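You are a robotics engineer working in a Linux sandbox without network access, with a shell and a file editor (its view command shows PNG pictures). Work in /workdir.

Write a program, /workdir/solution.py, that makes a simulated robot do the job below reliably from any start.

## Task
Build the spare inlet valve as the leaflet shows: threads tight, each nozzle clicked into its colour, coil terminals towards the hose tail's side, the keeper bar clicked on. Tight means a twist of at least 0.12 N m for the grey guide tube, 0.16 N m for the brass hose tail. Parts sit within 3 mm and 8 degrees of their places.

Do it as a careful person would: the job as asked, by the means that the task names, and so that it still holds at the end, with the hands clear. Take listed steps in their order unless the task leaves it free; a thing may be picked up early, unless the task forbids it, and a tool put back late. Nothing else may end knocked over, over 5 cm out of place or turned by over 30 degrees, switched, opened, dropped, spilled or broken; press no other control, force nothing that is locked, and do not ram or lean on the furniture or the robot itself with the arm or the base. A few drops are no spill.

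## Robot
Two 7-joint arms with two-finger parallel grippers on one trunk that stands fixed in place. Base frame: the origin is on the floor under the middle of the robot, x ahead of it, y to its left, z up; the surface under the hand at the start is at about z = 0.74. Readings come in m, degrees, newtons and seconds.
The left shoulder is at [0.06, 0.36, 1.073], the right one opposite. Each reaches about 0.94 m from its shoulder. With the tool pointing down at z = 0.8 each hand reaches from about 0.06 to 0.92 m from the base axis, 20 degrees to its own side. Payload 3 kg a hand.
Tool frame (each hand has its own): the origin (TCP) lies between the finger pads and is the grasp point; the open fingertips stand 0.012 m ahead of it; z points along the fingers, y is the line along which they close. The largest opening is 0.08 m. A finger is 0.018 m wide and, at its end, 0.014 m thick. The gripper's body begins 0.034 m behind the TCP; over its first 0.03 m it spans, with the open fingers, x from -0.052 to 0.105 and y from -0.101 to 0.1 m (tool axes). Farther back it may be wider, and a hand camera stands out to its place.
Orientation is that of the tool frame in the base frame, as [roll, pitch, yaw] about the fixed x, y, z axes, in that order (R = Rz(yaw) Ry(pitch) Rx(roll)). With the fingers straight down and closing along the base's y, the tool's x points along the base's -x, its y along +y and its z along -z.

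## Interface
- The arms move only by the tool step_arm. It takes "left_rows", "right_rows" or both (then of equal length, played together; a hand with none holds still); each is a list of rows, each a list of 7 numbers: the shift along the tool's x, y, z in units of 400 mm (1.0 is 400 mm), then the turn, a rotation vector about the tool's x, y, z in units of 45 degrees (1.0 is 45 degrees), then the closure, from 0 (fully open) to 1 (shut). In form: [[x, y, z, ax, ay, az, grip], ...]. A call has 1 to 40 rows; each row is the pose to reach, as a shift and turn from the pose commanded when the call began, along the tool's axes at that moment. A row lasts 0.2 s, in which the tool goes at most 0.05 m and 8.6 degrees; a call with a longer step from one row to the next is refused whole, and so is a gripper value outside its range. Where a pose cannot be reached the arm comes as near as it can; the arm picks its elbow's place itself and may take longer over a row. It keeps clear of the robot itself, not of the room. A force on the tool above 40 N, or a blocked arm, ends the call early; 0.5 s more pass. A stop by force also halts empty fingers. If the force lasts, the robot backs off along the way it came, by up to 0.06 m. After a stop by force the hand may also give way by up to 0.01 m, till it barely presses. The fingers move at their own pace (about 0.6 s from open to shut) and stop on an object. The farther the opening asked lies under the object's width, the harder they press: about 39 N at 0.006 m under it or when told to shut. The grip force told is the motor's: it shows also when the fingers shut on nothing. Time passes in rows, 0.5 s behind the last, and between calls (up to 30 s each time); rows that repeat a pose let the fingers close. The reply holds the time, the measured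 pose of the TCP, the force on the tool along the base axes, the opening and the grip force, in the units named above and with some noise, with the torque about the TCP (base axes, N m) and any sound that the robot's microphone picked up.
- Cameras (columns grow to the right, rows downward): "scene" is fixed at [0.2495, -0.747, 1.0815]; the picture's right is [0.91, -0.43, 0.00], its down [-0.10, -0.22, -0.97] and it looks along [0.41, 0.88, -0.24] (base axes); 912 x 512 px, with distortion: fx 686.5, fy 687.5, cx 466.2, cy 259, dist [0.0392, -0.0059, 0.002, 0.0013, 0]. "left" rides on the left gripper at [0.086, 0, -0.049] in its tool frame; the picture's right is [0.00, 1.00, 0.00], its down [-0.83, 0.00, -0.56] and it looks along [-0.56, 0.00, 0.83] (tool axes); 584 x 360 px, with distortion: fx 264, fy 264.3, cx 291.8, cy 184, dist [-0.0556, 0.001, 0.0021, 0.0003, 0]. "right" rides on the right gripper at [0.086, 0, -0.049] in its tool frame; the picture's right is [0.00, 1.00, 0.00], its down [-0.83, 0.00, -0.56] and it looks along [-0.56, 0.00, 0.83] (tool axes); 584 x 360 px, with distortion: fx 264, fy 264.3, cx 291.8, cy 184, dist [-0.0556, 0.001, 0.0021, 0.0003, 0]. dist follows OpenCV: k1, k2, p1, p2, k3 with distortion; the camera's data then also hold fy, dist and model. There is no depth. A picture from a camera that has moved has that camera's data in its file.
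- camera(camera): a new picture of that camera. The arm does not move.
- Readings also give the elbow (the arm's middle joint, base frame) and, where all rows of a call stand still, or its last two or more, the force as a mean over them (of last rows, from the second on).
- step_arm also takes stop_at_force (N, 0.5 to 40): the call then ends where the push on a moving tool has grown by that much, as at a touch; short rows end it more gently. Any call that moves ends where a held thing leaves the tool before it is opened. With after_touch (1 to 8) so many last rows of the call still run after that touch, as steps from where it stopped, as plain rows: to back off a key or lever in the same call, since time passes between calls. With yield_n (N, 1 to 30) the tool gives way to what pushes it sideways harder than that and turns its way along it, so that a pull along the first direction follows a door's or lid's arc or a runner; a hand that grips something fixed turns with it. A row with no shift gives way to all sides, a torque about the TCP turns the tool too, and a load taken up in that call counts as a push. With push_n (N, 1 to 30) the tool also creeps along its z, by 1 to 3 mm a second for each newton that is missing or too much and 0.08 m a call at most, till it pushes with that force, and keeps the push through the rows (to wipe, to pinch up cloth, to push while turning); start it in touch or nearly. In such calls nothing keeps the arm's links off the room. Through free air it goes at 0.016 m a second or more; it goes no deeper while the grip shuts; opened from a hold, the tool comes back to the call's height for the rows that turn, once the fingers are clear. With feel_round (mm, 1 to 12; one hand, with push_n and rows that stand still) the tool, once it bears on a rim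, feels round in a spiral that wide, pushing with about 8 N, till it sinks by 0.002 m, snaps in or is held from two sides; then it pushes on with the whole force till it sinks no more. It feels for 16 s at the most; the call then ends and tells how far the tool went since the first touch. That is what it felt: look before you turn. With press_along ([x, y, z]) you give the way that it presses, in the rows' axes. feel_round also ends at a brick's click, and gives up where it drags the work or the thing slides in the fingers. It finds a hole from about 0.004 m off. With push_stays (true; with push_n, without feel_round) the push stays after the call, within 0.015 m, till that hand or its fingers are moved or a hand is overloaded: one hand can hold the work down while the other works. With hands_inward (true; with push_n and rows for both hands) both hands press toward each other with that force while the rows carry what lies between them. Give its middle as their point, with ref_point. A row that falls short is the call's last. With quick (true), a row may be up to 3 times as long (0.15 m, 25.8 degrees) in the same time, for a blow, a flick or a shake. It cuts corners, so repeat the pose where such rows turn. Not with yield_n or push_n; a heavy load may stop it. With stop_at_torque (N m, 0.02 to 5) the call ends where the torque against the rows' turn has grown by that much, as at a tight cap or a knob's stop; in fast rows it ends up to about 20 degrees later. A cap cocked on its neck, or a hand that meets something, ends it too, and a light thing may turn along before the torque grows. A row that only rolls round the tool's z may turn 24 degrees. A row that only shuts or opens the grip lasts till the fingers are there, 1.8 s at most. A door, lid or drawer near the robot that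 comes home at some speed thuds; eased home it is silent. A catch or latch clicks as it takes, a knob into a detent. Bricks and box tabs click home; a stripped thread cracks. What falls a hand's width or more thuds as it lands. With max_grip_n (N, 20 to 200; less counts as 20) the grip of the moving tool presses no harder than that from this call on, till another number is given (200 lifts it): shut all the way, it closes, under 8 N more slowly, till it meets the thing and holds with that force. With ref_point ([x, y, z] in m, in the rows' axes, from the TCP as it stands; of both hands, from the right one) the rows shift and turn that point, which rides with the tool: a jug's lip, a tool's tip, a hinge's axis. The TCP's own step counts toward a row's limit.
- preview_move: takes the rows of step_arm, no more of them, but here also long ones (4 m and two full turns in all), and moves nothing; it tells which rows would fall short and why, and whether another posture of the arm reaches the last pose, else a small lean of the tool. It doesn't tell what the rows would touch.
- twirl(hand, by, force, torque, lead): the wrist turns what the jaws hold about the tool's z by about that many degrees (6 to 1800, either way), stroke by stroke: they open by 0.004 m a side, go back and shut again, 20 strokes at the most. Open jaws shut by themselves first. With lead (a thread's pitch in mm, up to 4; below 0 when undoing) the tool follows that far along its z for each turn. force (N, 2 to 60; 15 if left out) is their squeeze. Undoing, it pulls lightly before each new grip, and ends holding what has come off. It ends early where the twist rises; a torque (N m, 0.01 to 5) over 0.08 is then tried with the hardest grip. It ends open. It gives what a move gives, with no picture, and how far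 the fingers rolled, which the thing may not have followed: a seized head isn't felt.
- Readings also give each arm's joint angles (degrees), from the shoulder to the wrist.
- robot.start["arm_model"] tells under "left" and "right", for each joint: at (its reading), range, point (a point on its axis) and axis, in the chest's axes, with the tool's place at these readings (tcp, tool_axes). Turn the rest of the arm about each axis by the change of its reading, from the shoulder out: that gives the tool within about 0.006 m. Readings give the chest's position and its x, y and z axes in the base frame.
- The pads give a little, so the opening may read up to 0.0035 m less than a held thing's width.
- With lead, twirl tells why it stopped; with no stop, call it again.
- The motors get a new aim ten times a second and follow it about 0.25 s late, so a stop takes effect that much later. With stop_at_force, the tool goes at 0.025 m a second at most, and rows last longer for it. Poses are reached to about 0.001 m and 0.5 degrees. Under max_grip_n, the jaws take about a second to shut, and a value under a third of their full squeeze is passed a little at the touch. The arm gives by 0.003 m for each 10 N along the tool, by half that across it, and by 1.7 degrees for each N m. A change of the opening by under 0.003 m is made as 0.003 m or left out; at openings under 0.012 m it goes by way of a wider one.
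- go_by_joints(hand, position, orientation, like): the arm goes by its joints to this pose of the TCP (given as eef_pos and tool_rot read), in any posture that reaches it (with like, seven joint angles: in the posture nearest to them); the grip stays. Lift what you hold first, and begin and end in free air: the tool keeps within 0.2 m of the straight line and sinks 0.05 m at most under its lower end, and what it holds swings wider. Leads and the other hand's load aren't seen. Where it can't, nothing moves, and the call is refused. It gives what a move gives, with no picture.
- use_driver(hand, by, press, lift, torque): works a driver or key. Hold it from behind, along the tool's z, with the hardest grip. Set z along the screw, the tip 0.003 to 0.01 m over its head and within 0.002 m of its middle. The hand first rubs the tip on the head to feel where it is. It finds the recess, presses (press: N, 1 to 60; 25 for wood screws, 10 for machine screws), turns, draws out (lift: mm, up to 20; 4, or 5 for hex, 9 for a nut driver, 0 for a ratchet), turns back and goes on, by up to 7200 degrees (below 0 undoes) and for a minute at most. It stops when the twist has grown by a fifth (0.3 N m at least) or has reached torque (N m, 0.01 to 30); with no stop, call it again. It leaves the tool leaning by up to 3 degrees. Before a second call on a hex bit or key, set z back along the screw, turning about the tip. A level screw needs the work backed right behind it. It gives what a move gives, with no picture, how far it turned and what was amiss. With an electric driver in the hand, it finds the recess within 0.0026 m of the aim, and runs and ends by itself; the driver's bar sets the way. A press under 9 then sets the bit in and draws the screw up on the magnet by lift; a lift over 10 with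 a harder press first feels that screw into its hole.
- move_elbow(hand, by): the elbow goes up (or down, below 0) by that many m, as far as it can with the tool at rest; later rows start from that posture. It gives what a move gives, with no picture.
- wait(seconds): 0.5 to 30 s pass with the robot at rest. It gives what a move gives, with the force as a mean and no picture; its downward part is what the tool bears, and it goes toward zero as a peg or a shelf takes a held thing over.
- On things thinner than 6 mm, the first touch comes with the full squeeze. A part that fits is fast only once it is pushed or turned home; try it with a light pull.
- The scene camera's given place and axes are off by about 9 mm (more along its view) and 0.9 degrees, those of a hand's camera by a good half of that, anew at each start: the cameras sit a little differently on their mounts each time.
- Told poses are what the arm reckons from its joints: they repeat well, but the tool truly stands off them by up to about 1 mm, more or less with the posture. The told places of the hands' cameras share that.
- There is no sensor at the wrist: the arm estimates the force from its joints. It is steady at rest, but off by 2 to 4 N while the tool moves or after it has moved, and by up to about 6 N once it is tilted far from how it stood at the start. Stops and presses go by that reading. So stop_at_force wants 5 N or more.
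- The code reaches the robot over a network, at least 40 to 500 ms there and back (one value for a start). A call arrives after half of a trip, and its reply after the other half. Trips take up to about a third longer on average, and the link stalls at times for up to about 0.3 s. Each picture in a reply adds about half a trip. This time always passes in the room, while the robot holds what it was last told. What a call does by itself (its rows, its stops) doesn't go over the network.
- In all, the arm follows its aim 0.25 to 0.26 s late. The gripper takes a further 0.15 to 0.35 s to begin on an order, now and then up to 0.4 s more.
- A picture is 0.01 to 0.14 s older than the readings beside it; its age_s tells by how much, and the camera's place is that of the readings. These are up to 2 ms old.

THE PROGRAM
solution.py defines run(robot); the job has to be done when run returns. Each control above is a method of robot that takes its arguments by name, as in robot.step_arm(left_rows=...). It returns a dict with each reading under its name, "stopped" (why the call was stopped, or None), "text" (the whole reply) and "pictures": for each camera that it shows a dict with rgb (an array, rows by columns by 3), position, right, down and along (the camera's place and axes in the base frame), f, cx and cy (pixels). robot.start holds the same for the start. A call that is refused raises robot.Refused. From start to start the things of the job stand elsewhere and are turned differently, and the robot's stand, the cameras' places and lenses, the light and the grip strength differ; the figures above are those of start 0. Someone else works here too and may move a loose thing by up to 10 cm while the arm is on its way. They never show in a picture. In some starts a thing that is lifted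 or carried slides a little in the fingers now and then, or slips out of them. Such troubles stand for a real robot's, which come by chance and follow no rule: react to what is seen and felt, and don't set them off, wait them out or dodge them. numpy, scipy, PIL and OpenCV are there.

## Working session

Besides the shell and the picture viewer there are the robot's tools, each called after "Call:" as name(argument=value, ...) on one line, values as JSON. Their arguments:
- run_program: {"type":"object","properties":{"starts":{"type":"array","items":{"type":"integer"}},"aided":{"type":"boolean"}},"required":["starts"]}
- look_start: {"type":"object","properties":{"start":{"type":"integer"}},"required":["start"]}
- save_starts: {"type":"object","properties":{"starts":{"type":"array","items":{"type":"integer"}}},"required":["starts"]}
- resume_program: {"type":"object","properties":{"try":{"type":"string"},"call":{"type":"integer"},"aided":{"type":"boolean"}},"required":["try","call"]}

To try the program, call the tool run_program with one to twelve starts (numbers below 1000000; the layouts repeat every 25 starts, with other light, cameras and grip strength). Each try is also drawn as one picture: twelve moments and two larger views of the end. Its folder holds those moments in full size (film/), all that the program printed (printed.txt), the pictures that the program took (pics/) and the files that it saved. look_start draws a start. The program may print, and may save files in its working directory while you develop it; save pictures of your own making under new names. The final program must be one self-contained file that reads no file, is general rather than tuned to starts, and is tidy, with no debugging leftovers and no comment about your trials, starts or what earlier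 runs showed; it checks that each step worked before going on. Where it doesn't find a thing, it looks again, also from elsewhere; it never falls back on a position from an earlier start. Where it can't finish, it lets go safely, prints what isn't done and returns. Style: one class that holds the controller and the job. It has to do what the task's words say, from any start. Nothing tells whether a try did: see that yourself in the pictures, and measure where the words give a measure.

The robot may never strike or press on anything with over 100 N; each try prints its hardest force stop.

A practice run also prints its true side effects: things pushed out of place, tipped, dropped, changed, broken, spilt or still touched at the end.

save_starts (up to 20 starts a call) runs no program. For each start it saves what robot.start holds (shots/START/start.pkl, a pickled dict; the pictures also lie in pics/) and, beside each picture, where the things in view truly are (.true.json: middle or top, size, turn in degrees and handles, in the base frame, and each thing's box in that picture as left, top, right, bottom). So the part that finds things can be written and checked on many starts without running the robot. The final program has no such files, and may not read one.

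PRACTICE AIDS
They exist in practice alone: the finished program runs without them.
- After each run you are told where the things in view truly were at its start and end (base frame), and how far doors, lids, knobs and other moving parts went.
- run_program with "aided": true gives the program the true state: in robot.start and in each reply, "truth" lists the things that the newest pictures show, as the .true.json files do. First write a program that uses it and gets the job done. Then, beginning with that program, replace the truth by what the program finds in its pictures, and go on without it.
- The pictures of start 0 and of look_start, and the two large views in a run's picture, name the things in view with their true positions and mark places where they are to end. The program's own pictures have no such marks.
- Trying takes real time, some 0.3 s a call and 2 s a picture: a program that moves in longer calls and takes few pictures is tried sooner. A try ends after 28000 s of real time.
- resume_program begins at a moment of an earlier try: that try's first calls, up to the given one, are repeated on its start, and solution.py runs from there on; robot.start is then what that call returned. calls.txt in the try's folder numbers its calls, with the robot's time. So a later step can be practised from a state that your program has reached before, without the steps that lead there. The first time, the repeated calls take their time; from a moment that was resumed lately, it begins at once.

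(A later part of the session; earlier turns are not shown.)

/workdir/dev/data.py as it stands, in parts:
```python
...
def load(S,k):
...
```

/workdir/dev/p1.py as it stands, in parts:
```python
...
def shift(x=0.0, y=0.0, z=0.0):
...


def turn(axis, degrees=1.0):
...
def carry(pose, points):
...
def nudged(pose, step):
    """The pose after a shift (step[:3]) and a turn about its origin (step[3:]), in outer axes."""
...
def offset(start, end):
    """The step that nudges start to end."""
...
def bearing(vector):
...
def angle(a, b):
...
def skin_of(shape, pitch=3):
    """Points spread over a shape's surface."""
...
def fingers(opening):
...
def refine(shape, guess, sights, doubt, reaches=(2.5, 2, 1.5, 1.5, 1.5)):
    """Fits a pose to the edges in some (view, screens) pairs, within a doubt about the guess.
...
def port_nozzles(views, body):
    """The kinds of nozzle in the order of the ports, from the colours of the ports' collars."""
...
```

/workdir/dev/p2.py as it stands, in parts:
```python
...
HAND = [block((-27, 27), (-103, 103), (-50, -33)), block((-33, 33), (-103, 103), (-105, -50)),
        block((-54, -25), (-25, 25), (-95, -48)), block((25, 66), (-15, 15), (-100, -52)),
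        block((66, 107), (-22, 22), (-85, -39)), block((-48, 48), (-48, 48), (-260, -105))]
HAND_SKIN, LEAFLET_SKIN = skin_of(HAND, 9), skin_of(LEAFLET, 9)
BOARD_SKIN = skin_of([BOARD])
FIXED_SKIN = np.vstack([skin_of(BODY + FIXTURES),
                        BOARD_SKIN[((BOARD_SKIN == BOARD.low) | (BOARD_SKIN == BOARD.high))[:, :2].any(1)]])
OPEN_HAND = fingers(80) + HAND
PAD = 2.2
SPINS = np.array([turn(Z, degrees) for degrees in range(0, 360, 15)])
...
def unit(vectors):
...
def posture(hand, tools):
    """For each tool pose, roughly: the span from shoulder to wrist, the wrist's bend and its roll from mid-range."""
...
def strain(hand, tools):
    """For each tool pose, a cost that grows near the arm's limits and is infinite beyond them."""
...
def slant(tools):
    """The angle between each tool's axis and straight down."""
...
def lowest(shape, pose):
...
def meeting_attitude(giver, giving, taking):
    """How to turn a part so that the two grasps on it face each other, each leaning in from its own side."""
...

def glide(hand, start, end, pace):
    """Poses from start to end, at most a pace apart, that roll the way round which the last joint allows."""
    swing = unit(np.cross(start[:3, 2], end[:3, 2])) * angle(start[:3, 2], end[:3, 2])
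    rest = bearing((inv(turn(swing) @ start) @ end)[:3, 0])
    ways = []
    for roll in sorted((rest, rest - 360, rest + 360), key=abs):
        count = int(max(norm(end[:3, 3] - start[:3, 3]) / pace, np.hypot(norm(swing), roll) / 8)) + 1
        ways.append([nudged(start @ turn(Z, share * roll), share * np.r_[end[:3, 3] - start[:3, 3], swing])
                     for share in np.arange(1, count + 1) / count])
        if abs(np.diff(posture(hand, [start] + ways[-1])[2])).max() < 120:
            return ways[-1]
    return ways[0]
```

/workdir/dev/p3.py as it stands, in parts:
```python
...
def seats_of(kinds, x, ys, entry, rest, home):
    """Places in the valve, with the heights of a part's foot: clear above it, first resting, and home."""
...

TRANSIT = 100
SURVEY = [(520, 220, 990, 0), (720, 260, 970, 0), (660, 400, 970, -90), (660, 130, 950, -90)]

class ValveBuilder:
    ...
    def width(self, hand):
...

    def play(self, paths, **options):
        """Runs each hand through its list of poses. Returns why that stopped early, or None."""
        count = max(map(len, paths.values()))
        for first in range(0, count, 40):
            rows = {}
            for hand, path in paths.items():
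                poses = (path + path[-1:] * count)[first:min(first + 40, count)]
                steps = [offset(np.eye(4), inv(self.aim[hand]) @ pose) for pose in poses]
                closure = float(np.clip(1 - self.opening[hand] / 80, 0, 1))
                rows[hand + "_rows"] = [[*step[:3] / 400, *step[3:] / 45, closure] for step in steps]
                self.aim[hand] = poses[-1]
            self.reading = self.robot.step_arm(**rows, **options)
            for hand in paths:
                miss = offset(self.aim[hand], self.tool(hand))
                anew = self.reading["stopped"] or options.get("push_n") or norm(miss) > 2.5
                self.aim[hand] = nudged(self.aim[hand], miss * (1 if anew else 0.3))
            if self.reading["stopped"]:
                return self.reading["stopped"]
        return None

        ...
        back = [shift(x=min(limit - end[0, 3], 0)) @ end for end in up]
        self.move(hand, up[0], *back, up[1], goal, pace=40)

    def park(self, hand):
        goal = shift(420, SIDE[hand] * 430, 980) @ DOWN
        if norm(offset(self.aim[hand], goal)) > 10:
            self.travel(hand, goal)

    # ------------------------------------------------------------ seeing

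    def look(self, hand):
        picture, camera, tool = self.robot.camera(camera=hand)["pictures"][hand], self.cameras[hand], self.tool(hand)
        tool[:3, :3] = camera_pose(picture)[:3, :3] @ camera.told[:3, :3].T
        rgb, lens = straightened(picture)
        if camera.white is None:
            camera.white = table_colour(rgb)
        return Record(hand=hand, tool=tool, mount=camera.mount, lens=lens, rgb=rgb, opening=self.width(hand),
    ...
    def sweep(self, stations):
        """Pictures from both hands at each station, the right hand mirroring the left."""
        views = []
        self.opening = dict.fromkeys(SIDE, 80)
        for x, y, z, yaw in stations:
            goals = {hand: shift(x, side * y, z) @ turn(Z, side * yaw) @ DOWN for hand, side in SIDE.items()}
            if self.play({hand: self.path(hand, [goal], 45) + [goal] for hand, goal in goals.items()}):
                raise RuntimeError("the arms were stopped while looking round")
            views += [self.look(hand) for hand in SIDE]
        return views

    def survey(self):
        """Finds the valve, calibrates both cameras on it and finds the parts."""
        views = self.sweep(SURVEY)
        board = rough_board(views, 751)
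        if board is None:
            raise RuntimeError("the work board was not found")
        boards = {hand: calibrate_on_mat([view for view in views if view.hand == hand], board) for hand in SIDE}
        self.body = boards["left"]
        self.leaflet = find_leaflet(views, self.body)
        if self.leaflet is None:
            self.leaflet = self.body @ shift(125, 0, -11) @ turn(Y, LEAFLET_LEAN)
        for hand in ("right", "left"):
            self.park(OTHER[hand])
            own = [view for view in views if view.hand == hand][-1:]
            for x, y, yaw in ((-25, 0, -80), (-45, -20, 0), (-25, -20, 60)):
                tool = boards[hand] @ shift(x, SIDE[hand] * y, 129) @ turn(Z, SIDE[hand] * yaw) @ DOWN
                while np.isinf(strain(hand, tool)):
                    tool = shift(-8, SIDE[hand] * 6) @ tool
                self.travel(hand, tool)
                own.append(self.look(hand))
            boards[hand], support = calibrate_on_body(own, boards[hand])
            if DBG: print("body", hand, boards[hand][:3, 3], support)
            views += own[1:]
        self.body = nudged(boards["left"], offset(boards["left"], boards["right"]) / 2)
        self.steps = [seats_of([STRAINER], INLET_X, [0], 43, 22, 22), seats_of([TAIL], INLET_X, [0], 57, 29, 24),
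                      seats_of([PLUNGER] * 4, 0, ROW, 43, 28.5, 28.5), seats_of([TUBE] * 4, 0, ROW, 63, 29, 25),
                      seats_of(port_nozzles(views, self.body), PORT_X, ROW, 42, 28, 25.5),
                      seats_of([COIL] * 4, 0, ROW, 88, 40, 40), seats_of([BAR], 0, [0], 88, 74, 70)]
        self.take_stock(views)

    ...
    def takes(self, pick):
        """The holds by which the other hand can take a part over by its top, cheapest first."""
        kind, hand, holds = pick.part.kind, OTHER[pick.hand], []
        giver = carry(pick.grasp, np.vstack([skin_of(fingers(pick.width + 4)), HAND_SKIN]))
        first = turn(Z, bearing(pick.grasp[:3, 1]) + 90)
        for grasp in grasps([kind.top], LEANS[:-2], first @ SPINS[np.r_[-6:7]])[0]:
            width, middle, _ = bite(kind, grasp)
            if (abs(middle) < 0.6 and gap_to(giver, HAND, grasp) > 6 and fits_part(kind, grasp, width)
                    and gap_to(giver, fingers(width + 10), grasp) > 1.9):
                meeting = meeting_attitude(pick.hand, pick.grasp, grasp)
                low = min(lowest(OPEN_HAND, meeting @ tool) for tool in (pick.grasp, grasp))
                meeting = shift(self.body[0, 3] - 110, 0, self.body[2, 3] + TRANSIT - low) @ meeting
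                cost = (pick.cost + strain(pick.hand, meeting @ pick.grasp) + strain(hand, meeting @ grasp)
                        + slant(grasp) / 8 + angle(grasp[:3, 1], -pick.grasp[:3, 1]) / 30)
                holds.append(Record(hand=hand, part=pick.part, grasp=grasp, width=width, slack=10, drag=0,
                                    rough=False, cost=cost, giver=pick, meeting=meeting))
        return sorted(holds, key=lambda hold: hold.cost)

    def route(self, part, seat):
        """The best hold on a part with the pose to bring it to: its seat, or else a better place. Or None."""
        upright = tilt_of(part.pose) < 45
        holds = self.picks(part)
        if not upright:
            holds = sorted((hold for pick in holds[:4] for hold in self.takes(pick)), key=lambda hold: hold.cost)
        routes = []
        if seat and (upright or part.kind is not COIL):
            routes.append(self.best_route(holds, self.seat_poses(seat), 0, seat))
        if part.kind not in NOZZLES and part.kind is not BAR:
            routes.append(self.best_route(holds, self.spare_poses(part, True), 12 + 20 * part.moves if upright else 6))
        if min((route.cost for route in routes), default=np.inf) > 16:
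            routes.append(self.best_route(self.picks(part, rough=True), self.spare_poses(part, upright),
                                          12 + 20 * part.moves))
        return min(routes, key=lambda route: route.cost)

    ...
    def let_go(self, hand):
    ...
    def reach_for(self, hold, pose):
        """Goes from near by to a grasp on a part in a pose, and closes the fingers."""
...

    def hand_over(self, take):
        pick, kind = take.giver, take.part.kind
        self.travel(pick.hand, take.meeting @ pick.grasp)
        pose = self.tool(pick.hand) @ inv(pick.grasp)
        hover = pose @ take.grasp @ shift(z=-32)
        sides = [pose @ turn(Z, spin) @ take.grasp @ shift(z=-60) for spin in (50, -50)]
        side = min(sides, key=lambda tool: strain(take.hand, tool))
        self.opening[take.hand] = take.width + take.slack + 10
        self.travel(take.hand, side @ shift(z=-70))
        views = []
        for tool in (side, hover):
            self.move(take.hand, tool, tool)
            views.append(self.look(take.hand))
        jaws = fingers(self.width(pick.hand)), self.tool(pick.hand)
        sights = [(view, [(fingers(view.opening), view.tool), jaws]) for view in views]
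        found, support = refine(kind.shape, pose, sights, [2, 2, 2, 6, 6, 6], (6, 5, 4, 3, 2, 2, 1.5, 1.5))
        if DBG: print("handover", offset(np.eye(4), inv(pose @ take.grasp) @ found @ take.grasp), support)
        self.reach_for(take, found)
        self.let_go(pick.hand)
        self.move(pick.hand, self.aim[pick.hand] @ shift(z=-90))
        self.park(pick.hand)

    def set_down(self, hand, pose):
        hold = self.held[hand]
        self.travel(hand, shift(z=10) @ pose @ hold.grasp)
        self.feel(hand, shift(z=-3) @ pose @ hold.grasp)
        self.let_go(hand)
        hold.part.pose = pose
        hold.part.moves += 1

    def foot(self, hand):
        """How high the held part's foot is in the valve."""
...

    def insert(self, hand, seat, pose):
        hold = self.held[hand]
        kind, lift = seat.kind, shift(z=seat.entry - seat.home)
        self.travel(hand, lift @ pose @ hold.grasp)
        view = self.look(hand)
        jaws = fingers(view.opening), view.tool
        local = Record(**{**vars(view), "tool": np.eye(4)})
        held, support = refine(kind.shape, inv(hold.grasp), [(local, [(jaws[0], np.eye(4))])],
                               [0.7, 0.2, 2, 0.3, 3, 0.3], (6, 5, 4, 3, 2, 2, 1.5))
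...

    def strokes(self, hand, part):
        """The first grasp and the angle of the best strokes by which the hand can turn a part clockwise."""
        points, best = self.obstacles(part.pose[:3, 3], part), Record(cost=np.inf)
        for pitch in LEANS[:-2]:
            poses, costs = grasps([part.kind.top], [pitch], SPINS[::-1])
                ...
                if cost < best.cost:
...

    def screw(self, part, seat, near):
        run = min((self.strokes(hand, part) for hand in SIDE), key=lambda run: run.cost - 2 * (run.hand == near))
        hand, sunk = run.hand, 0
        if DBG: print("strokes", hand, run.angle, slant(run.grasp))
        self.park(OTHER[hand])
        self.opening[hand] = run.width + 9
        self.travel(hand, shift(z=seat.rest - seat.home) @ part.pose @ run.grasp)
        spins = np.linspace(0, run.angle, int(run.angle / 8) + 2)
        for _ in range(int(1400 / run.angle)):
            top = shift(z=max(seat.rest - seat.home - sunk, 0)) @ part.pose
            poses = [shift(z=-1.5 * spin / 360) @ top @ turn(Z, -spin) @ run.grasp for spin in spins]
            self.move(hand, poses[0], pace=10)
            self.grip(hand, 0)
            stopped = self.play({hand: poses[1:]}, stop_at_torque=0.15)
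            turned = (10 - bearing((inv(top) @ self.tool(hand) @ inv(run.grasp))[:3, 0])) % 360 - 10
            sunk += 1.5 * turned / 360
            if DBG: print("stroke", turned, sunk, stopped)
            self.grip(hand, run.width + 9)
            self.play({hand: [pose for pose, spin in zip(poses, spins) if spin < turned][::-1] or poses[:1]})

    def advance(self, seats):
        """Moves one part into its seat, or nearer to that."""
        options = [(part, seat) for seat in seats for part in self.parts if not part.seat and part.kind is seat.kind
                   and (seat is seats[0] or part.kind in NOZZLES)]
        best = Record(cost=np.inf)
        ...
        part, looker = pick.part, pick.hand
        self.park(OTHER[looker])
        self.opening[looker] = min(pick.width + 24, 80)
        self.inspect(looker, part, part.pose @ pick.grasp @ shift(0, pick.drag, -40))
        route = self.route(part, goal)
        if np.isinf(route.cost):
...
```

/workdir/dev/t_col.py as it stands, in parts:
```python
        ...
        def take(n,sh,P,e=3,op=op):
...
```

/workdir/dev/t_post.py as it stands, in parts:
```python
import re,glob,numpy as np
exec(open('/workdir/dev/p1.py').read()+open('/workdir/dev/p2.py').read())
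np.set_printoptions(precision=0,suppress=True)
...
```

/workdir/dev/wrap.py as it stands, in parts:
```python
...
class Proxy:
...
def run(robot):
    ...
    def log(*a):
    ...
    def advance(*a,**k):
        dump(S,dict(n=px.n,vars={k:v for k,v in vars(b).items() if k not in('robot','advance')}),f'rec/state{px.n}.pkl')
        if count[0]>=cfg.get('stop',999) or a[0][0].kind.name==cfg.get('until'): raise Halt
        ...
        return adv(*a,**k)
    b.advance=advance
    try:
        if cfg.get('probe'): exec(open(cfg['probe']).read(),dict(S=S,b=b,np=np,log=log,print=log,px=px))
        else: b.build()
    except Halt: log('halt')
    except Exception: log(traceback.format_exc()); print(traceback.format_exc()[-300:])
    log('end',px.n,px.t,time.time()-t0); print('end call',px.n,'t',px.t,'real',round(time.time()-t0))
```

```bash
cd /workdir
python3 - <<'EOF'
p=open('dev/p2.py').read()
i=p.index("def glide(")
p=p[:i]+'''def glide(hand, start, end, pace, turning=8):
    """Poses from start to end, at most a pace apart, that roll the way round which the last joint allows."""
    swing = unit(np.cross(start[:3, 2], end[:3, 2])) * angle(start[:3, 2], end[:3, 2])
    rest = bearing((inv(turn(swing) @ start) @ end)[:3, 0])
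    ways = []
    for roll in sorted((rest, rest - 360, rest + 360), key=abs):
        count = int(max(norm(end[:3, 3] - start[:3, 3]) / pace, np.hypot(norm(swing), roll) / turning)) + 1
        ways.append([nudged(start @ turn(Z, share * roll), share * np.r_[end[:3, 3] - start[:3, 3], swing])
                     for share in np.arange(1, count + 1) / count])
        if abs(np.diff(posture(hand, [start] + ways[-1])[2])).max() < 120:
            return ways[-1]
    return ways[0]


def thinned(poses, pace):
    """As few of the poses as keep each step within the pace and 8 degrees."""
    kept = [poses[0]]
    for pose, following in zip(poses[1:], poses[2:]):
        step = offset(kept[-1], following)
        if norm(step[:3]) > pace or norm(step[3:]) > 8.2:
            kept.append(pose)
    return kept + [poses[-1]]


def cells_of(points):
    return tuple(np.clip((points[..., k] - low) / 2, 0, 649).astype(int) for k, low in enumerate((100, -650)))


def relief(points, margin):
    """A map of the heights that keep a margin from the table and from the points on it."""
    heights = np.full((650, 650), points[:, 2].min(), np.float32)
    np.maximum.at(heights, cells_of(points), points[:, 2])
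    return cv2.dilate(heights, cv2.getStructuringElement(cv2.MORPH_ELLIPSE, (margin + 1, margin + 1))) + margin


def lifts(heights, poses, skin):
    """How far each pose has to rise for a skin that rides on it to clear the map of heights."""
    points = np.float32(skin) @ np.float32(poses[:, :3, :3].transpose(0, 2, 1)) + np.float32(poses[:, None, :3, 3])
    return (heights[cells_of(points)] - points[..., 2]).max(1)


def gripper_skin(opening):
    return np.vstack([skin_of(fingers(opening), 5), HAND_SKIN])


def risk(board, points):
    """How bad a fall from each point would be: worse from higher up and near the table's edge."""
    x, _, z = carry(inv(board), points).T
    return np.maximum(z + 11, 0) * (1 + 3 * np.exp((BOARD.low[0] - 40 - x) / 60))


def course(hand, start, goal, heights, skin, board, hug):
    """Poses over the heights from above the start to above the goal, on the lowest of some bowed ways."""
    straight = np.array([start] + glide(hand, start, goal, 4, 2))
    shares = np.linspace(0, np.pi, len(straight))[:, None]
    aside, best = np.cross(Z, goal[:3, 3] - start[:3, 3]), (np.inf, straight)
    for bow, wave in itertools.product((0, 0.12, -0.12, 0.25, -0.25, 0.4, -0.4), (0, 0.12, -0.12) if hug else [0]):
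        poses = straight.copy()
        poses[:, :3, 3] += (bow * np.sin(shares) + wave * np.sin(2 * shares)) * aside
        way = np.r_[0, np.cumsum(np.maximum(norm(np.diff(poses[:, :2, 3], axis=0), axis=1), 2))]
        rise = lifts(heights, poses, skin)
        rise[[0, -1]] = np.maximum(rise[[0, -1]], 0)
        levels = poses[:, 2, 3] + (rise if hug else np.maximum(rise, 0))
        poses[:, 2, 3] = (levels - np.maximum(abs(way - way[:, None]) - 4, 0)).max(1)
        cost = way[-1] * ((risk(board, poses[:, :3, 3]) + 2 * np.minimum(strain(hand, poses), 200)).mean() + 10)
        best = min(best, (cost, poses), key=lambda option: option[0])
    return list(best[1])
'''
p=p.replace('''BOARD_SKIN = skin_of([BOARD])
FIXED_SKIN = np.vstack([skin_of(BODY + FIXTURES),
                        BOARD_SKIN[((BOARD_SKIN == BOARD.low) | (BOARD_SKIN == BOARD.high))[:, :2].any(1)]])
OPEN_HAND = fingers(80) + HAND
''','''BOARD_SKIN = skin_of([BOARD])
FIXED_SKIN = np.vstack([skin_of(BODY + FIXTURES),
                        BOARD_SKIN[((BOARD_SKIN == BOARD.low) | (BOARD_SKIN == BOARD.high))[:, :2].any(1)]])
''')
open('dev/p2.py','w').write(p)

s=open('dev/p3.py').read()
a=s.index("    def play(self"); b=s.index("    # ------------------------------------------------------------ seeing")
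s=s[:a]+'''    def push(self, hand):
        return norm(self.reading[hand + "_contact_force"])

    def play(self, paths, **options):
        """Runs each hand through its list of poses. Returns why that stopped early, or None."""
        count = max(map(len, paths.values()))
        for first in range(0, count, 40):
            rows = {}
            for hand, path in paths.items():
                poses = (path + path[-1:] * count)[first:min(first + 40, count)]
                steps = [offset(np.eye(4), inv(self.aim[hand]) @ pose) for pose in poses]
                closure = float(np.clip(1 - self.opening[hand] / 80, 0, 1))
                rows[hand + "_rows"] = [[*step[:3] / 400, *step[3:] / 45, closure] for step in steps]
                self.aim[hand] = poses[-1]
            self.reading = self.robot.step_arm(**rows, **options)
            for hand in paths:
                miss = offset(self.aim[hand], self.tool(hand))
                if self.reading["stopped"] or "push_n" in options or norm(miss) > 2.5 and self.push(hand) < 6:
                    self.aim[hand] = self.tool(hand)
                elif self.push(hand) < 6:
                    self.aim[hand] = nudged(self.aim[hand], 0.3 * miss)
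            if self.reading["stopped"]:
                return self.reading["stopped"]
        return None

    def follow(self, hand, poses):
        """Goes through the poses in free air."""
        stopped = self.play({hand: poses})
        if not stopped and norm(offset(self.tool(hand), poses[-1])) > 2.5:
            stopped = self.play({hand: glide(hand, self.aim[hand], poses[-1], 10)})
        if stopped or norm(offset(self.tool(hand), poses[-1])) > 8:
            raise RuntimeError(f"the {hand} hand did not get where it was sent ({stopped})")

    def move(self, hand, goal, pace=20):
        self.follow(hand, glide(hand, self.aim[hand], goal, pace) + [goal])

    def feel(self, hand, goal, force=6, pace=2):
        """Goes straight to the goal, or till it touches something. Returns how far short it stopped."""
        self.play({hand: glide(hand, self.aim[hand], goal, pace)}, stop_at_force=force)
        return norm(goal[:3, 3] - self.tool(hand)[:3, 3])

    def grip(self, hand, opening):
        self.opening[hand] = opening
        self.play({hand: [self.aim[hand]]})

    def heights(self, margin):
        """The map of heights over all that is known on the table and not in a hand."""
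        held = [id(hold.part) for hold in self.held.values() if hold]
        return relief(np.vstack([carry(self.body, FIXED_SKIN), carry(self.body, BOARD_SKIN),
                                 carry(self.leaflet, LEAFLET_SKIN)]
                                + [carry(part.pose, part.kind.skin) for part in self.parts if id(part) not in held]),
                      margin)

    def travel(self, hand, goal):
        """Goes over the things on the table to a pose. A part is carried low and slowly, so that it can't fall far."""
        hold, start = self.held[hand], self.aim[hand]
        skin = gripper_skin(max(self.opening[hand], self.width(hand)))
        if hold:
            skin = np.vstack([skin, carry(inv(hold.grasp), hold.part.kind.skin[::3])])
            heights, pace = self.heights(6), 14
        else:
            heights, pace = np.maximum(self.heights(14), self.body[2, 3] + 70), 40
        way = thinned(course(hand, start, goal, heights, skin, self.body, hug=bool(hold)), pace)
        self.follow(hand, glide(hand, start, way[0], pace) + way + glide(hand, way[-1], goal, pace / 2) + [goal])

    def twisted(self, hand):
        """How far the arm's two rolling joints have strayed from the posture with the elbow up."""
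        return abs(np.array(self.reading[hand + "_joint angles"])[[2, 4]]).max()

    def park(self, hand):
        """Takes an empty hand out of the way, with its elbow up."""
        goal = shift(480, SIDE[hand] * 470, 960) @ DOWN
        if norm(offset(self.aim[hand], goal)) > 10:
            self.travel(hand, goal)
        if self.twisted(hand) > 30:
            self.reading = self.robot.go_by_joints(hand=hand, position=list(goal[:3, 3] / 1000),
                                                   orientation=[180, 0, 180], like=[-14, -8, 0, 145, 0, 43, -14])
            self.aim[hand] = self.tool(hand)

'''+s[b:]
s=s.replace("self.path(hand, [goal], 45) + [goal] for hand, goal in goals.items()}","glide(hand, self.aim[hand], goal, 45) + [goal] * 2 for hand, goal in goals.items()}")
s=s.replace('''                meeting = meeting_attitude(pick.hand, pick.grasp, grasp)
                low = min(lowest(OPEN_HAND, meeting @ tool) for tool in (pick.grasp, grasp))
                meeting = shift(self.body[0, 3] - 110, 0, self.body[2, 3] + TRANSIT - low) @ meeting
''','''                meeting = shift(self.body[0, 3] - 90, 0, self.body[2, 3] + 70)
                meeting = meeting @ meeting_attitude(pick.hand, pick.grasp, grasp)
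''').replace("cost=cost, giver=pick, meeting=meeting))","cost=cost, giver=pick))").replace("TRANSIT = 100\n","PEEKS = [shift(0, 40, -50), shift(0, -40, -50)]\n")
s=s.replace('''    def route(self, part, seat):''','''    def meeting(self, take):
        """The pose for a part, low and well within the table, in which one hand passes it to the other."""
        pick = take.giver
        skin = np.vstack([take.part.kind.skin[::3], carry(pick.grasp, gripper_skin(pick.width + 8))]
                         + [carry(take.grasp @ pose, gripper_skin(take.width + 20)[::2]) for pose in [np.eye(4)] + PEEKS])
        attitude = meeting_attitude(pick.hand, pick.grasp, take.grasp)
        poses = np.array([self.body @ shift(x, y) @ turn(X, tip) @ attitude for x in range(-120, 81, 20)
                          for y in range(-210, 211, 30) for tip in (-15, 0, 15)])
        poses[:, 2, 3] += lifts(self.heights(8), poses, skin)
        costs = risk(self.body, poses[:, :3, 3]) + norm(poses[:, :3, 3] - self.aim[pick.hand][:3, 3], axis=1) / 20
        for hand, tool in [(pick.hand, pick.grasp)] + [(take.hand, take.grasp @ pose) for pose in [np.eye(4)] + PEEKS]:
            costs += 10 * strain(hand, poses @ tool)
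        return poses[costs.argmin()]

    def route(self, part, seat):''')
a=s.index("    def hand_over(self"); b=s.index("    def set_down(")
s=s[:a]+'''    def hand_over(self, take):
        pick, kind = take.giver, take.part.kind
        self.travel(pick.hand, self.meeting(take) @ pick.grasp)
        pose = self.tool(pick.hand) @ inv(pick.grasp)
        self.opening[take.hand] = take.width + take.slack + 10
        self.travel(take.hand, pose @ take.grasp @ PEEKS[0] @ shift(z=-50))
        views = []
        for peek in PEEKS:
            self.move(take.hand, pose @ take.grasp @ peek, pace=30)
            views.append(self.look(take.hand))
        jaws = fingers(self.width(pick.hand)), self.tool(pick.hand)
        sights = [(view, [(fingers(view.opening), view.tool), jaws]) for view in views]
        found, support = refine(kind.shape, pose, sights, [2, 2, 2, 6, 6, 6], (6, 5, 4, 3, 2, 2, 1.5, 1.5))
        if DBG: print("handover", pose[:3, 3], offset(np.eye(4), inv(pose @ take.grasp) @ found @ take.grasp), support)
        self.reach_for(take, found)
        self.let_go(pick.hand)
        self.move(pick.hand, self.aim[pick.hand] @ shift(z=-90), pace=30)
        self.park(pick.hand)

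'''+s[b:]
a=s.index("    def insert(self"); b=s.index("    def strokes(")
s=s[:a]+'''    def press(self, hand, force, **options):
        """Presses straight down with a force."""
        down = self.tool(hand)[:3, :3].T @ -Z
        self.play({hand: [self.aim[hand]] * 6}, push_n=force, press_along=list(down), **options)

    def insert(self, hand, seat, pose):
        hold = self.held[hand]
        kind, lift = seat.kind, shift(z=seat.entry - seat.home)
        self.travel(hand, lift @ pose @ hold.grasp)
        view = self.look(hand)
        jaws = fingers(view.opening), view.tool
        local = Record(**{**vars(view), "tool": np.eye(4)})
        held, support = refine(kind.shape, inv(hold.grasp), [(local, [(jaws[0], np.eye(4))])],
                               [0.7, 0.2, 2, 0.3, 3, 0.3], (6, 5, 4, 3, 2, 2, 1.5))
        if DBG: print("in hand", offset(inv(hold.grasp), held), support)
        self.feel(hand, shift(z=-2) @ pose @ hold.grasp)
        if DBG: print("foot", self.foot(hand), seat.rest)
        if self.foot(hand) > seat.rest + 2:
            self.press(hand, 8, feel_round=4)
            self.feel(hand, shift(z=seat.home - 2 - self.foot(hand)) @ self.aim[hand])
            if DBG: print("foot", self.foot(hand), seat.rest)
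        if kind in NOZZLES or kind is BAR:
            self.press(hand, 30)
            if DBG: print("foot", self.foot(hand), seat.home)
        self.let_go(hand)
        hold.part.pose, hold.part.seat = pose, seat
        if kind is TAIL or kind is TUBE:
            self.screw(hold.part, seat, hand)
        seat.done = True

'''+s[b:]
a=s.index("    def screw(self"); b=s.index("    def advance(")
s=s[:a]+'''    def screw(self, part, seat, near):
        run = min((self.strokes(hand, part) for hand in SIDE), key=lambda run: run.cost - 2 * (run.hand == near))
        hand, sunk = run.hand, 0
        if DBG: print("strokes", hand, run.angle, slant(run.grasp))
        self.park(OTHER[hand])
        self.opening[hand] = run.width + 9
        start = shift(z=seat.rest - seat.home) @ part.pose @ run.grasp
        self.travel(hand, start)
        upright = slant(run.grasp) < 1
        spins = np.linspace(0, run.angle, int(run.angle / (23 if upright else 8)) + 2)
        for _ in range(int(1700 / run.angle)):
            axis = self.aim[hand] @ (DOWN if upright else inv(run.grasp))
            poses = [axis @ turn(Z, -spin) @ inv(axis) @ self.aim[hand] for spin in spins]
            self.opening[hand] = 0
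            self.play({hand: poses})
            a = self.reading[hand + "_torque"][2]
            self.grip(hand, run.width + 9)
            if DBG: print("twist", a - self.reading[hand + "_torque"][2])
            axis = self.aim[hand] @ (DOWN if upright else inv(run.grasp))
            self.play({hand: [axis @ turn(Z, spin) @ inv(axis) @ self.aim[hand] for spin in spins[1:]]})
            sunk = min(sunk + 1.5 * run.angle / 360, seat.rest - seat.home)
            self.play({hand: glide(hand, self.aim[hand], shift(z=-sunk) @ start, 10)})

'''+s[b:]
s=s.replace("seats_of(port_nozzles(views, self.body), PORT_X, ROW, 42, 28, 25.5)","seats_of(port_nozzles(views, self.body), PORT_X, ROW, 42, 30.5, 25.5)")
s=s.replace('''        self.park(OTHER[looker])
''','''        self.park(OTHER[looker])
        if self.twisted(looker) > 42:
            self.park(looker)
''')
open('dev/p3.py','w').write(s)
EOF
python3 - <<'EOF'
# nominal joints at the park pose from the arm model
import pickle,numpy as np
from scipy.spatial.transform import Rotation as Ro
from scipy.optimize import least_squares
s=pickle.load(open('/workdir/runs/011_start0/rec/start.pkl','rb'))
for h,sg in(('left',1),('right',-1)):
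    m=s['arm_model'][h]
    def fk(q):
        T=np.eye(4)
        for a,p,d in zip(m['axis'],m['point'],np.array(q)-m['at']):
            R=Ro.from_rotvec(np.array(a)*d,degrees=True).as_matrix(); A=np.eye(4); A[:3,:3]=R; A[:3,3]=p-R@p; T=T@A
        E=np.eye(4); E[:3,:3]=np.array(m['tool_axes']).T; E[:3,3]=m['tcp']; return T@E
    def res(q):
        T=fk(q); return np.r_[(T[:3,3]+[0,0,1.073]-[.48,sg*.47,.96])*1000,Ro.from_matrix(T[:3,:3]@np.diag([-1,1,-1.])).as_rotvec(degrees=True),q[2]]
    print(h,least_squares(res,m['at']).x.round())
EOF
```

```text
left [-15. -10.   0. 148.   0.  42. -15.]
right [-15. -10.   0. 148.   0.  42. -15.]
```

```bash
cd /workdir; sed -i 's/like=\[-14, -8, 0, 145, 0, 43, -14\]/like=[-15, -10, 0, 148, 0, 42, -15]/' dev/p3.py; python3 - <<'EOF'
s=open('dev/wrap.py').read()
s=s.replace("    b.advance=advance\n","""    b.advance=advance
    if cfg.get('order') and not st:
        sv=b.survey
        def survey(): sv(); b.steps=[b.steps[k] for k in cfg['order']]
        b.survey=survey
""").replace("if k not in('robot','advance')","if k not in('robot','advance','survey')")
open('dev/wrap.py','w').write(s)
EOF
echo '{"order":[0,1,4,2,3,5,6]}' > dev/cfg.json
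cat > dev/lg.sh <<'EOF'
#!/bin/bash
# lg.sh RUN [pattern] : non-call lines of the log (plus calls that match pattern)
f=$(ls -d /workdir/runs/$1*|head -1)/log.txt
grep -E "^[^#0-9]${2:+|$2}" $f | sed -E "s/stopped in row [0-9]+ \((left|right) hand\): //g; s/the force on the tool changed[^[]*/force /; s/; the commanded pose is now the measured one//g; s/, 'force .*//; s/\['force .*//" | cut -c1-${W:-190}
EOF
chmod +x dev/lg.sh
```

```text
(no output)
```

Call:
run_program(starts=[0])

```text
start 0: the program ran to its end; ended at 1090 s after 500 calls; force stops 3, the hardest at 40 N; side effects: none; picture: runs/012_start0/film.png
truly, at the start (base frame, m): diaphragm plunger middle [0.752, 0.242, 0.764], turned -166.0 degrees; blue solenoid coil middle [0.616, -0.089, 0.766], turned -57.0 degrees; diaphragm plunger middle [0.549, -0.042, 0.764], turned -128.0 degrees; blue solenoid coil middle [0.718, -0.173, 0.766], turned -147.0 degrees; diaphragm plunger middle [0.546, 0.156, 0.764], turned 65.0 degrees; blue solenoid coil middle [0.697, -0.078, 0.766], turned 119.0 degrees; diaphragm plunger middle [0.686, 0.223, 0.764], turned -28.0 degrees; blue solenoid coil middle [0.626, -0.166, 0.766], turned -147.0 degrees; orange inlet strainer middle [0.551, 0.108, 0.765], turned 102.0 degrees; grey guide tube middle [0.588, 0.295, 0.779], turned -90.0 degrees; red flow nozzle middle [0.518, -0.157, 0.747], turned 83.0 degrees; grey guide tube middle [0.648, 0.295, 0.779], turned -90.0 degrees; yellow flow nozzle middle [0.758, -0.276, 0.747], turned -159.0 degrees; grey guide tube middle [0.708, 0.295, 0.779], turned -90.0 degrees; green flow nozzle middle [0.827, -0.212, 0.747], turned -19.0 degrees; grey guide tube middle [0.831, 0.36, 0.753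], turned 0.0 degrees
truly, at the end (base frame, m): blue solenoid coil middle [0.715, 0.086, 0.805], turned -89.0 degrees; blue solenoid coil middle [0.777, -0.087, 0.766], turned -132.0 degrees; blue solenoid coil middle [0.715, 0.137, 0.805], turned -91.0 degrees; blue solenoid coil middle [0.714, 0.034, 0.805], turned -89.0 degrees; grey guide tube middle [0.708, 0.138, 0.803], turned -105.0 degrees; red flow nozzle middle [0.668, 0.138, 0.786], turned 152.0 degrees; grey guide tube middle [0.708, 0.086, 0.803], turned -165.0 degrees; yellow flow nozzle middle [0.668, 0.086, 0.786], turned -14.0 degrees; grey guide tube middle [0.708, 0.034, 0.803], turned -150.0 degrees; green flow nozzle middle [0.668, 0.034, 0.791], turned -41.0 degrees; grey guide tube middle [0.708, -0.018, 0.803], turned -48.0 degrees; blue flow nozzle middle [0.668, -0.018, 0.787], turned 34.0 degrees; brass hose tail middle [0.76, 0.06, 0.794], turned -120.0 degrees; black keeper bar middle [0.593, 0.06, 0.763], turned -90.0 degrees; inlet valve body middle [0.717, 0.06, 0.769], turned -90.0 degrees; inlet valve work board middle [0.678, 0.06, 0.751], turned -90.0 degrees
e @ pick.grasp @ shift(0, pick.drag, -40))
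    ~~~~~~~~~~~~^^^^^^^^^^^^^^^^^^^^^^^^^^^^^^^^^^^^^^^^^^^^^^^^^^^^^^^^^^^^^^^^^
  File "/workdir/runs/012_start0/sol.py", line 1121, in inspect
    raise RuntimeError(f"the {part.kind.name} is not where it was")
RuntimeError: the coil is not where it was

end call 500 t 1089.6 real 1394
```

```bash
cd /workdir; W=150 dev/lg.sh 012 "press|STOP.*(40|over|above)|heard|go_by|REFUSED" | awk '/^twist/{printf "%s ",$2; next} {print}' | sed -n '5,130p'
```

```text
route strainer [551.   107.95 751.05] 0.0 0.69 left   seat
in hand [-0.64 -0.19 -0.1  -0.01 -1.96  0.  ] 0.41
foot 22.33 22
=== advance hose tail state37 real 91 cpu 29
route hose tail [618.09 345.23 751.09] 0.0 0.29 left   seat
in hand [ 0.13 -0.02  0.05 -0.04 -1.14 -0.  ] 0.32
foot 29.13 29
strokes left 180 0.0
0.05 -0.04 -0.05 0.04 -0.02 -0.13 0.06 0.0 -0.01 === advance red nozzle state86 real 215 cpu 31
route yellow nozzle [ 749.11 -279.5   747.93] 92.55 1.14 right  handover seat
handover [767.72  -0.56 808.35] [ 1.47 -0.31  0.12 -1.44  0.4  -0.  ] 0.58
in hand [-0.73 -0.02 -0.47 -0.02 -1.48 -0.  ] 0.46
foot 30.33 30.5
#110 t240 insert>press L[6] 668.3,85.8,797.4 F1,-0,2 Tz0.08 w12.8/39 {'push_n': 30} STOP the force on the tool passed its limit at 40 N (the readings 
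foot 24.13 25.5
=== advance red nozzle state111 real 270 cpu 33
route red nozzle [ 527.8  -158.92  747.26] 90.58 6.97 right  handover seat
handover [768.01  -0.6  805.6 ] [-0.14 -0.    1.08 -0.32  0.41  0.  ] 0.47
in hand [-0.64 -0.04 -0.34  0.01 -0.97  0.  ] 0.36
#135 t297 insert>feel L[10] 668.7,138.0,803.5 F1,0,0 Tz0.07 w12.5/39 {'stop_at_force': 6} STOP force ['stops so far: 1, the hardest at 40 N', "the for
foot 30.23 30.5
#136 t299 insert>press L[6] 668.3,137.6,797.3 F-0,0,1 Tz0.10 w12.5/40 {'push_n': 30} STOP the force on the tool passed its limit at 40 N (the readings
foot 24.03 25.5
=== advance green nozzle state137 real 329 cpu 37
route green nozzle [ 835.83 -214.84  747.14] 90.22 4.01 right  handover seat
handover [767.68  -0.46 800.47] [ 0.18 -0.03  1.36 -0.8   0.99  0.07] 0.38
in hand [-0.32 -0.03 -1.67  0.   -0.17 -0.  ] 0.33
#160 t350 insert>feel L[10] 668.3,34.3,803.9 F0,-1,1 Tz0.15 w12.8/39 {'stop_at_force': 6} STOP force ['stops so far: 2, the hardest at 40 N', "the for
foot 30.64 30.5
#161 t351 insert>press L[6] 669.7,32.6,800.5 F-8,2,29 Tz0.10 w12.8/38 {'push_n': 30} ['stops so far: 2, the hardest at 40 N']
foot 27.24 25.5
=== advance blue nozzle state162 real 393 cpu 41
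route blue nozzle [ 614.93 -225.32  758.37] 90.9 22.31 left rough  
#173 t385 set_down>feel L[7] 577.6,215.5,766.5 F0,-1,-1 Tz0.13 w19.4/39 {'stop_at_force': 6} STOP force ['stops so far: 2, the hardest at 40 N', "the 
=== advance blue nozzle state174 real 427 cpu 45
route blue nozzle [562.24 215.14 758.18] 90.34 8.51 left  handover seat
handover [628.    89.56 798.32] [ 1.31 -0.43 -0.09 -0.41 -2.69  0.05] 0.5
in hand [ 0.   -0.01  0.6   0.    1.83 -0.  ] 0.45
#200 t440 insert>feel R[10] 668.2,-17.9,805.1 F0,0,1 Tz0.13 w12.5/39 {'stop_at_force': 6} STOP force ['stops so far: 2, the hardest at 40 N', "the for
foot 31.84 30.5
#201 t442 insert>press R[6] 670.3,-17.4,797.5 F-5,-4,25 Tz0.16 w12.5/39 {'push_n': 30} ['heard: snap', 'stops so far: 2, the hardest at 40 N']
foot 24.25 25.5
=== advance plunger state202 real 499 cpu 48
route plunger [548.91 -41.78 751.1 ] 0.0 0.28 left   seat
in hand [-0.35 -0.02  0.04  0.01  1.82  0.  ] 0.2
foot 27.73 28.5
=== advance plunger state215 real 529 cpu 50
route plunger [545.8  156.1  751.12] 0.0 0.3 left   seat
in hand [-0.13 -0.03 -0.24 -0.    0.56  0.  ] 0.29
foot 28.03 28.5
=== advance plunger state226 real 554 cpu 52
route plunger [685.91 222.95 751.08] 0.0 0.28 left   seat
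in hand [-0.11  0.02 -0.33  0.    1.05  0.  ] 0.26
#236 t519 insert>feel L[9] 708.4,34.0,811.5 F1,0,0 Tz0.11 w6.7/39 {'stop_at_force': 6} STOP force ['stops so far: 2, the hardest at 40 N', "the force 
foot 33.23 28.5
#237 t528 insert>press L[6] 708.8,32.6,805.5 F1,0,-1 Tz0.02 w6.7/39 {'push_n': 8, 'feel_round': 4} STOP it sank and bears again, or is held from two s
foot 27.23 28.5
=== advance plunger state239 real 612 cpu 54
route plunger [751.83 241.8  751.07] 0.0 0.26 left   seat
in hand [-0.08  0.08 -0.34  0.03  0.76 -0.  ] 0.31
foot 27.93 28.5
=== advance guide tube state250 real 636 cpu 55
route guide tube [587.84 295.24 751.05] 0.0 0.32 left   seat
in hand [ 0.38  0.12 -1.6   0.03 -3.4   0.  ] 0.34
#260 t577 insert>feel L[20] 708.1,137.8,827.8 F0,-0,1 Tz0.01 w13.0/39 {'stop_at_force': 6} STOP force ['stops so far: 2, the hardest at 40 N', "the fo
foot 27.53 29
strokes left 180 0.0
0.02 0.0 0.0 0.2 0.0 0.13 0.01 0.05 0.17 === advance guide tube state298 real 768 cpu 57
route guide tube [647.6  295.17 751.02] 0.0 0.36 left   seat
in hand [ 0.58  0.05 -0.19  0.06  0.36 -0.  ] 0.22
#308 t673 insert>feel L[20] 707.9,85.9,828.5 F1,0,1 Tz0.03 w11.9/39 {'stop_at_force': 6} STOP force ['stops so far: 2, the hardest at 40 N', "the forc
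foot 28.23 29
strokes left 180 0.0
0.14 0.04 0.1 0.1 0.11 -0.06 0.03 0.01 0.15 === advance guide tube state346 real 893 cpu 58
route guide tube [707.44 294.79 751.04] 0.0 0.31 left   seat
#353 t753 reach_for>close_on>grip L[1] 708.1,293.8,800.3 F0,-1,-0 Tz0.16 w12.8/40 STOP the force on the tool passed its limit at 40 N (the readings ar
in hand [ 0.88 -0.19 -0.47  0.18  0.19 -0.  ] 0.17
#356 t764 insert>feel L[21] 707.5,33.9,833.4 F-0,-1,0 Tz0.05 w11.9/39 {'stop_at_force': 6} STOP force ['stops so far: 3, the hardest at 40 N', "the fo
foot 33.13 29
#357 t781 insert>press L[6] 707.1,34.6,833.0 F-1,2,10 Tz0.06 w11.9/39 {'push_n': 8, 'feel_round': 4} ['the left tool went since the first touch: [-0.0
#358 t783 insert>feel L[5] 707.2,34.5,833.1 F0,-0,0 Tz0.09 w11.9/39 {'stop_at_force': 6} STOP force ['stops so far: 3, the hardest at 40 N', "the forc
foot 32.83 29
strokes left 180 0.0
0.12 0.01 0.0 0.22 0.07 0.11 0.08 0.02 0.18 === advance guide tube state396 real 1074 cpu 60
route guide tube [827.5  387.75 760.64] 104.84 1.27 left  handover seat
handover [766.7   29.71 830.18] [ 0.4  -0.86 -0.45 -0.3  -0.54  0.  ] 0.4
in hand [ 1.03  0.04  0.94  0.04  0.43 -0.  ] 0.34
#419 t902 insert>feel R[20] 707.7,-17.6,837.2 F0,-0,-0 Tz0.05 w11.9/39 {'stop_at_force': 6} STOP force ['stops so far: 3, the hardest at 40 N', "the f
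foot 36.93 29
#420 t905 insert>press R[6] 708.1,-18.1,829.5 F1,1,1 Tz0.11 w11.9/39 {'push_n': 8, 'feel_round': 4} STOP it sank and bears again, or is held from two 
#421 t907 insert>feel R[4] 708.1,-18.1,829.5 F1,0,1 Tz0.10 w11.9/38 {'stop_at_force': 6} STOP force ['stops so far: 3, the hardest at 40 N', "the forc
foot 29.23 29
strokes right 180 0.0
0.07 0.0 -0.06 -0.09 -0.08 -0.11 0.17 0.04 0.05 === advance coil state459 real 1275 cpu 63
route coil [702.99 -75.21 751.06] 0.0 2.56 left   seat
in hand [-0.12 -0.02  0.15  0.06 -0.68 -0.08] 0.51
#472 t1019 insert>feel L[26] 709.0,137.9,820.8 F1,1,1 Tz0.09 w31.9/39 {'stop_at_force': 6} STOP force ['stops so far: 3, the hardest at 40 N', "the fo
foot 39.54 40
=== advance coil state473 real 1322 cpu 65
route coil [610.02 -92.17 751.04] 0.0 1.63 left   seat
in hand [-0.3  -0.05 -0.68  0.05 -0.73  0.08] 0.41
#483 t1047 insert>feel L[26] 707.9,85.8,820.2 F1,-0,2 Tz0.15 w32.8/39 {'stop_at_force': 6} STOP force ['stops so far: 3, the hardest at 40 N', "the fo
foot 38.93 40
=== advance coil state484 real 1356 cpu 68
route coil [ 622.01 -160.27  750.99] 0.0 1.61 left   seat
in hand [ 0.47 -0.07 -0.79  0.   -0.49  0.11] 0.44
foot 39.13 40
=== advance coil state495 real 1386 cpu 69
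Traceback (most recent call last):
  File "/workdir/dev/wrap.py", line 68, in run
    else: b.build()
          ~~~~~~~^^
  File "/workdir/runs/012_start0/sol.py", line 1423, in build
    self.advance(seats)
    ~~~~~~~~~~~~^^^^^^^
  File "/workdir/dev/wrap.py", line 60, in advance
    return adv(*a,**k)
  File "/workdir/runs/012_start0/sol.py", line 1400, in advance
    self.inspect(looker, part, part.pose @ pick.grasp @ shift(0, pick.drag, -40))
    ~~~~~~~~~~~~^^^^^^^^^^^^^^^^^^^^^^^^^^^^^^^^^^^^^^^^^^^^^^^^^^^^^^^^^^^^^^^^^
  File "/workdir/runs/012_start0/sol.py", line 1121, in inspect
    raise RuntimeError(f"the {part.kind.name} is not where it was")
RuntimeError: the coil is not where it was
end 500 1089.6 1393.97
```

```bash
cd /workdir; grep -E "^#(110|136|353|357) " runs/012_start0/log.txt | cut -c1-700; grep -E "^#(35[0-5]|8[2-6]) " runs/012_start0/log.txt | cut -c1-130; python3 dev/rv.py 012 2.2 170,70,420,300 2 350 355 159 200 2>/dev/null || (grep -n "look cam" runs/012_start0/log.txt | sed -n '20,50p' | tr '\n' ' ')
```

```text
#110 t240 insert>press L[6] 668.3,85.8,797.4 F1,-0,2 Tz0.08 w12.8/39 {'push_n': 30} STOP stopped in row 4 (left hand): the force on the tool passed its limit at 40 N (the readings are from after the stop); the commanded pose is now the measured one ['heard: snap', 'stops so far: 1, the hardest at 40 N', 'stopped in row 4 (left hand): the force on the tool passed its limit at 40 N (the readings are from after the stop); the commanded pose is now the measured one']
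#136 t299 insert>press L[6] 668.3,137.6,797.3 F-0,0,1 Tz0.10 w12.5/40 {'push_n': 30} STOP stopped in row 4 (left hand): the force on the tool passed its limit at 40 N (the readings are from after the stop); the commanded pose is now the measured one ['heard: snap', 'stops so far: 2, the hardest at 40 N', 'stopped in row 4 (left hand): the force on the tool passed its limit at 40 N (the readings are from after the stop); the commanded pose is now the measured one']
#353 t753 reach_for>close_on>grip L[1] 708.1,293.8,800.3 F0,-1,-0 Tz0.16 w12.8/40 STOP stopped in row 1 (left hand): the force on the tool passed its limit at 40 N (the readings are from after the stop); the commanded pose is now the measured one ['stops so far: 3, the hardest at 40 N', 'stopped in row 1 (left hand): the force on the tool passed its limit at 40 N (the readings are from after the stop); the commanded pose is now the measured one']
#357 t781 insert>press L[6] 707.1,34.6,833.0 F-1,2,10 Tz0.06 w11.9/39 {'push_n': 8, 'feel_round': 4} ['the left tool went since the first touch: [-0.0002, 0.0007, -0.0004]', 'stops so far: 3, the hardest at 40 N']
#82 t181 insert>screw L[1] 760.6,60.1,810.1 F2,-0,-0 Tz0.02 w24.4/0
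#83 t184 insert>screw L[9] 759.8,59.8,810.4 F1,0,-0 Tz0.06 w16.5/39
#84 t186 insert>screw>grip L[1] 759.8,59.8,810.4 F1,-0,-1 Tz0.07 w24.4/0
#85 t188 insert>screw L[8] 760.2,60.1,810.3 F1,1,-2 Tz0.08 w24.4/0
#86 t188 insert>screw L[1] 760.0,59.8,810.1 F1,0,-1 Tz0.13 w24.4/0
#350 inspect>look cam left
#351 t750 reach_for>move>follow L[2] 707.5,294.4,828.2 F0,-1,-0 Tz0.01 w22.0/0 ['stops so far: 2, the hardest at 40 N']
#352 t752 reach_for>feel L[7] 707.2,294.5,799.8 F1,-1,-1 Tz0.11 w22.0/0 {'stop_at_force': 8} ['stops so far: 2, the hardest at 40 
#353 t753 reach_for>close_on>grip L[1] 708.1,293.8,800.3 F0,-1,-0 Tz0.16 w12.8/40 STOP stopped in row 1 (left hand): the force on 
#354 t760 insert>travel>follow L[33] 707.8,34.3,863.9 F1,0,-1 Tz0.04 w11.9/39 ['stops so far: 3, the hardest at 40 N']
#355 insert>look cam left
94:#47 insert>look cam left 149:#89 inspect>look cam right 151:#91 inspect>look cam right 159:#98 hand_over>look cam left 161:#100 hand_over>look cam left 170:#108 insert>look cam left 181:#115 inspect>look cam right 183:#117 inspect>look cam right 191:#124 hand_over>look cam left 193:#126 hand_over>look cam left 202:#134 insert>look cam left 212:#140 inspect>look cam right 214:#142 inspect>look cam right 222:#149 hand_over>look cam left 224:#151 hand_over>look cam left 233:#159 insert>look cam left 243:#165 inspect>look cam left 245:#167 inspect>look cam left 258:#178 inspect>look cam left 260:#180 inspect>look cam left 269:#188 hand_over>look cam right 271:#190 hand_over>look cam right 281:#199 insert>look cam right 292:#206 inspect>look cam left 294:#208 inspect>look cam left 300:#213 insert>look cam left 307:#217 inspect>look cam left 309:#219 inspect>look cam left 315:#224 insert>look cam left 322:#228 inspect>look cam left 324:#230 inspect>look cam left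 
```

```bash
cd /workdir; python3 dev/rv.py 012 2 150,60,450,320 2 350 355 159 199
```

```text
(no output)
```

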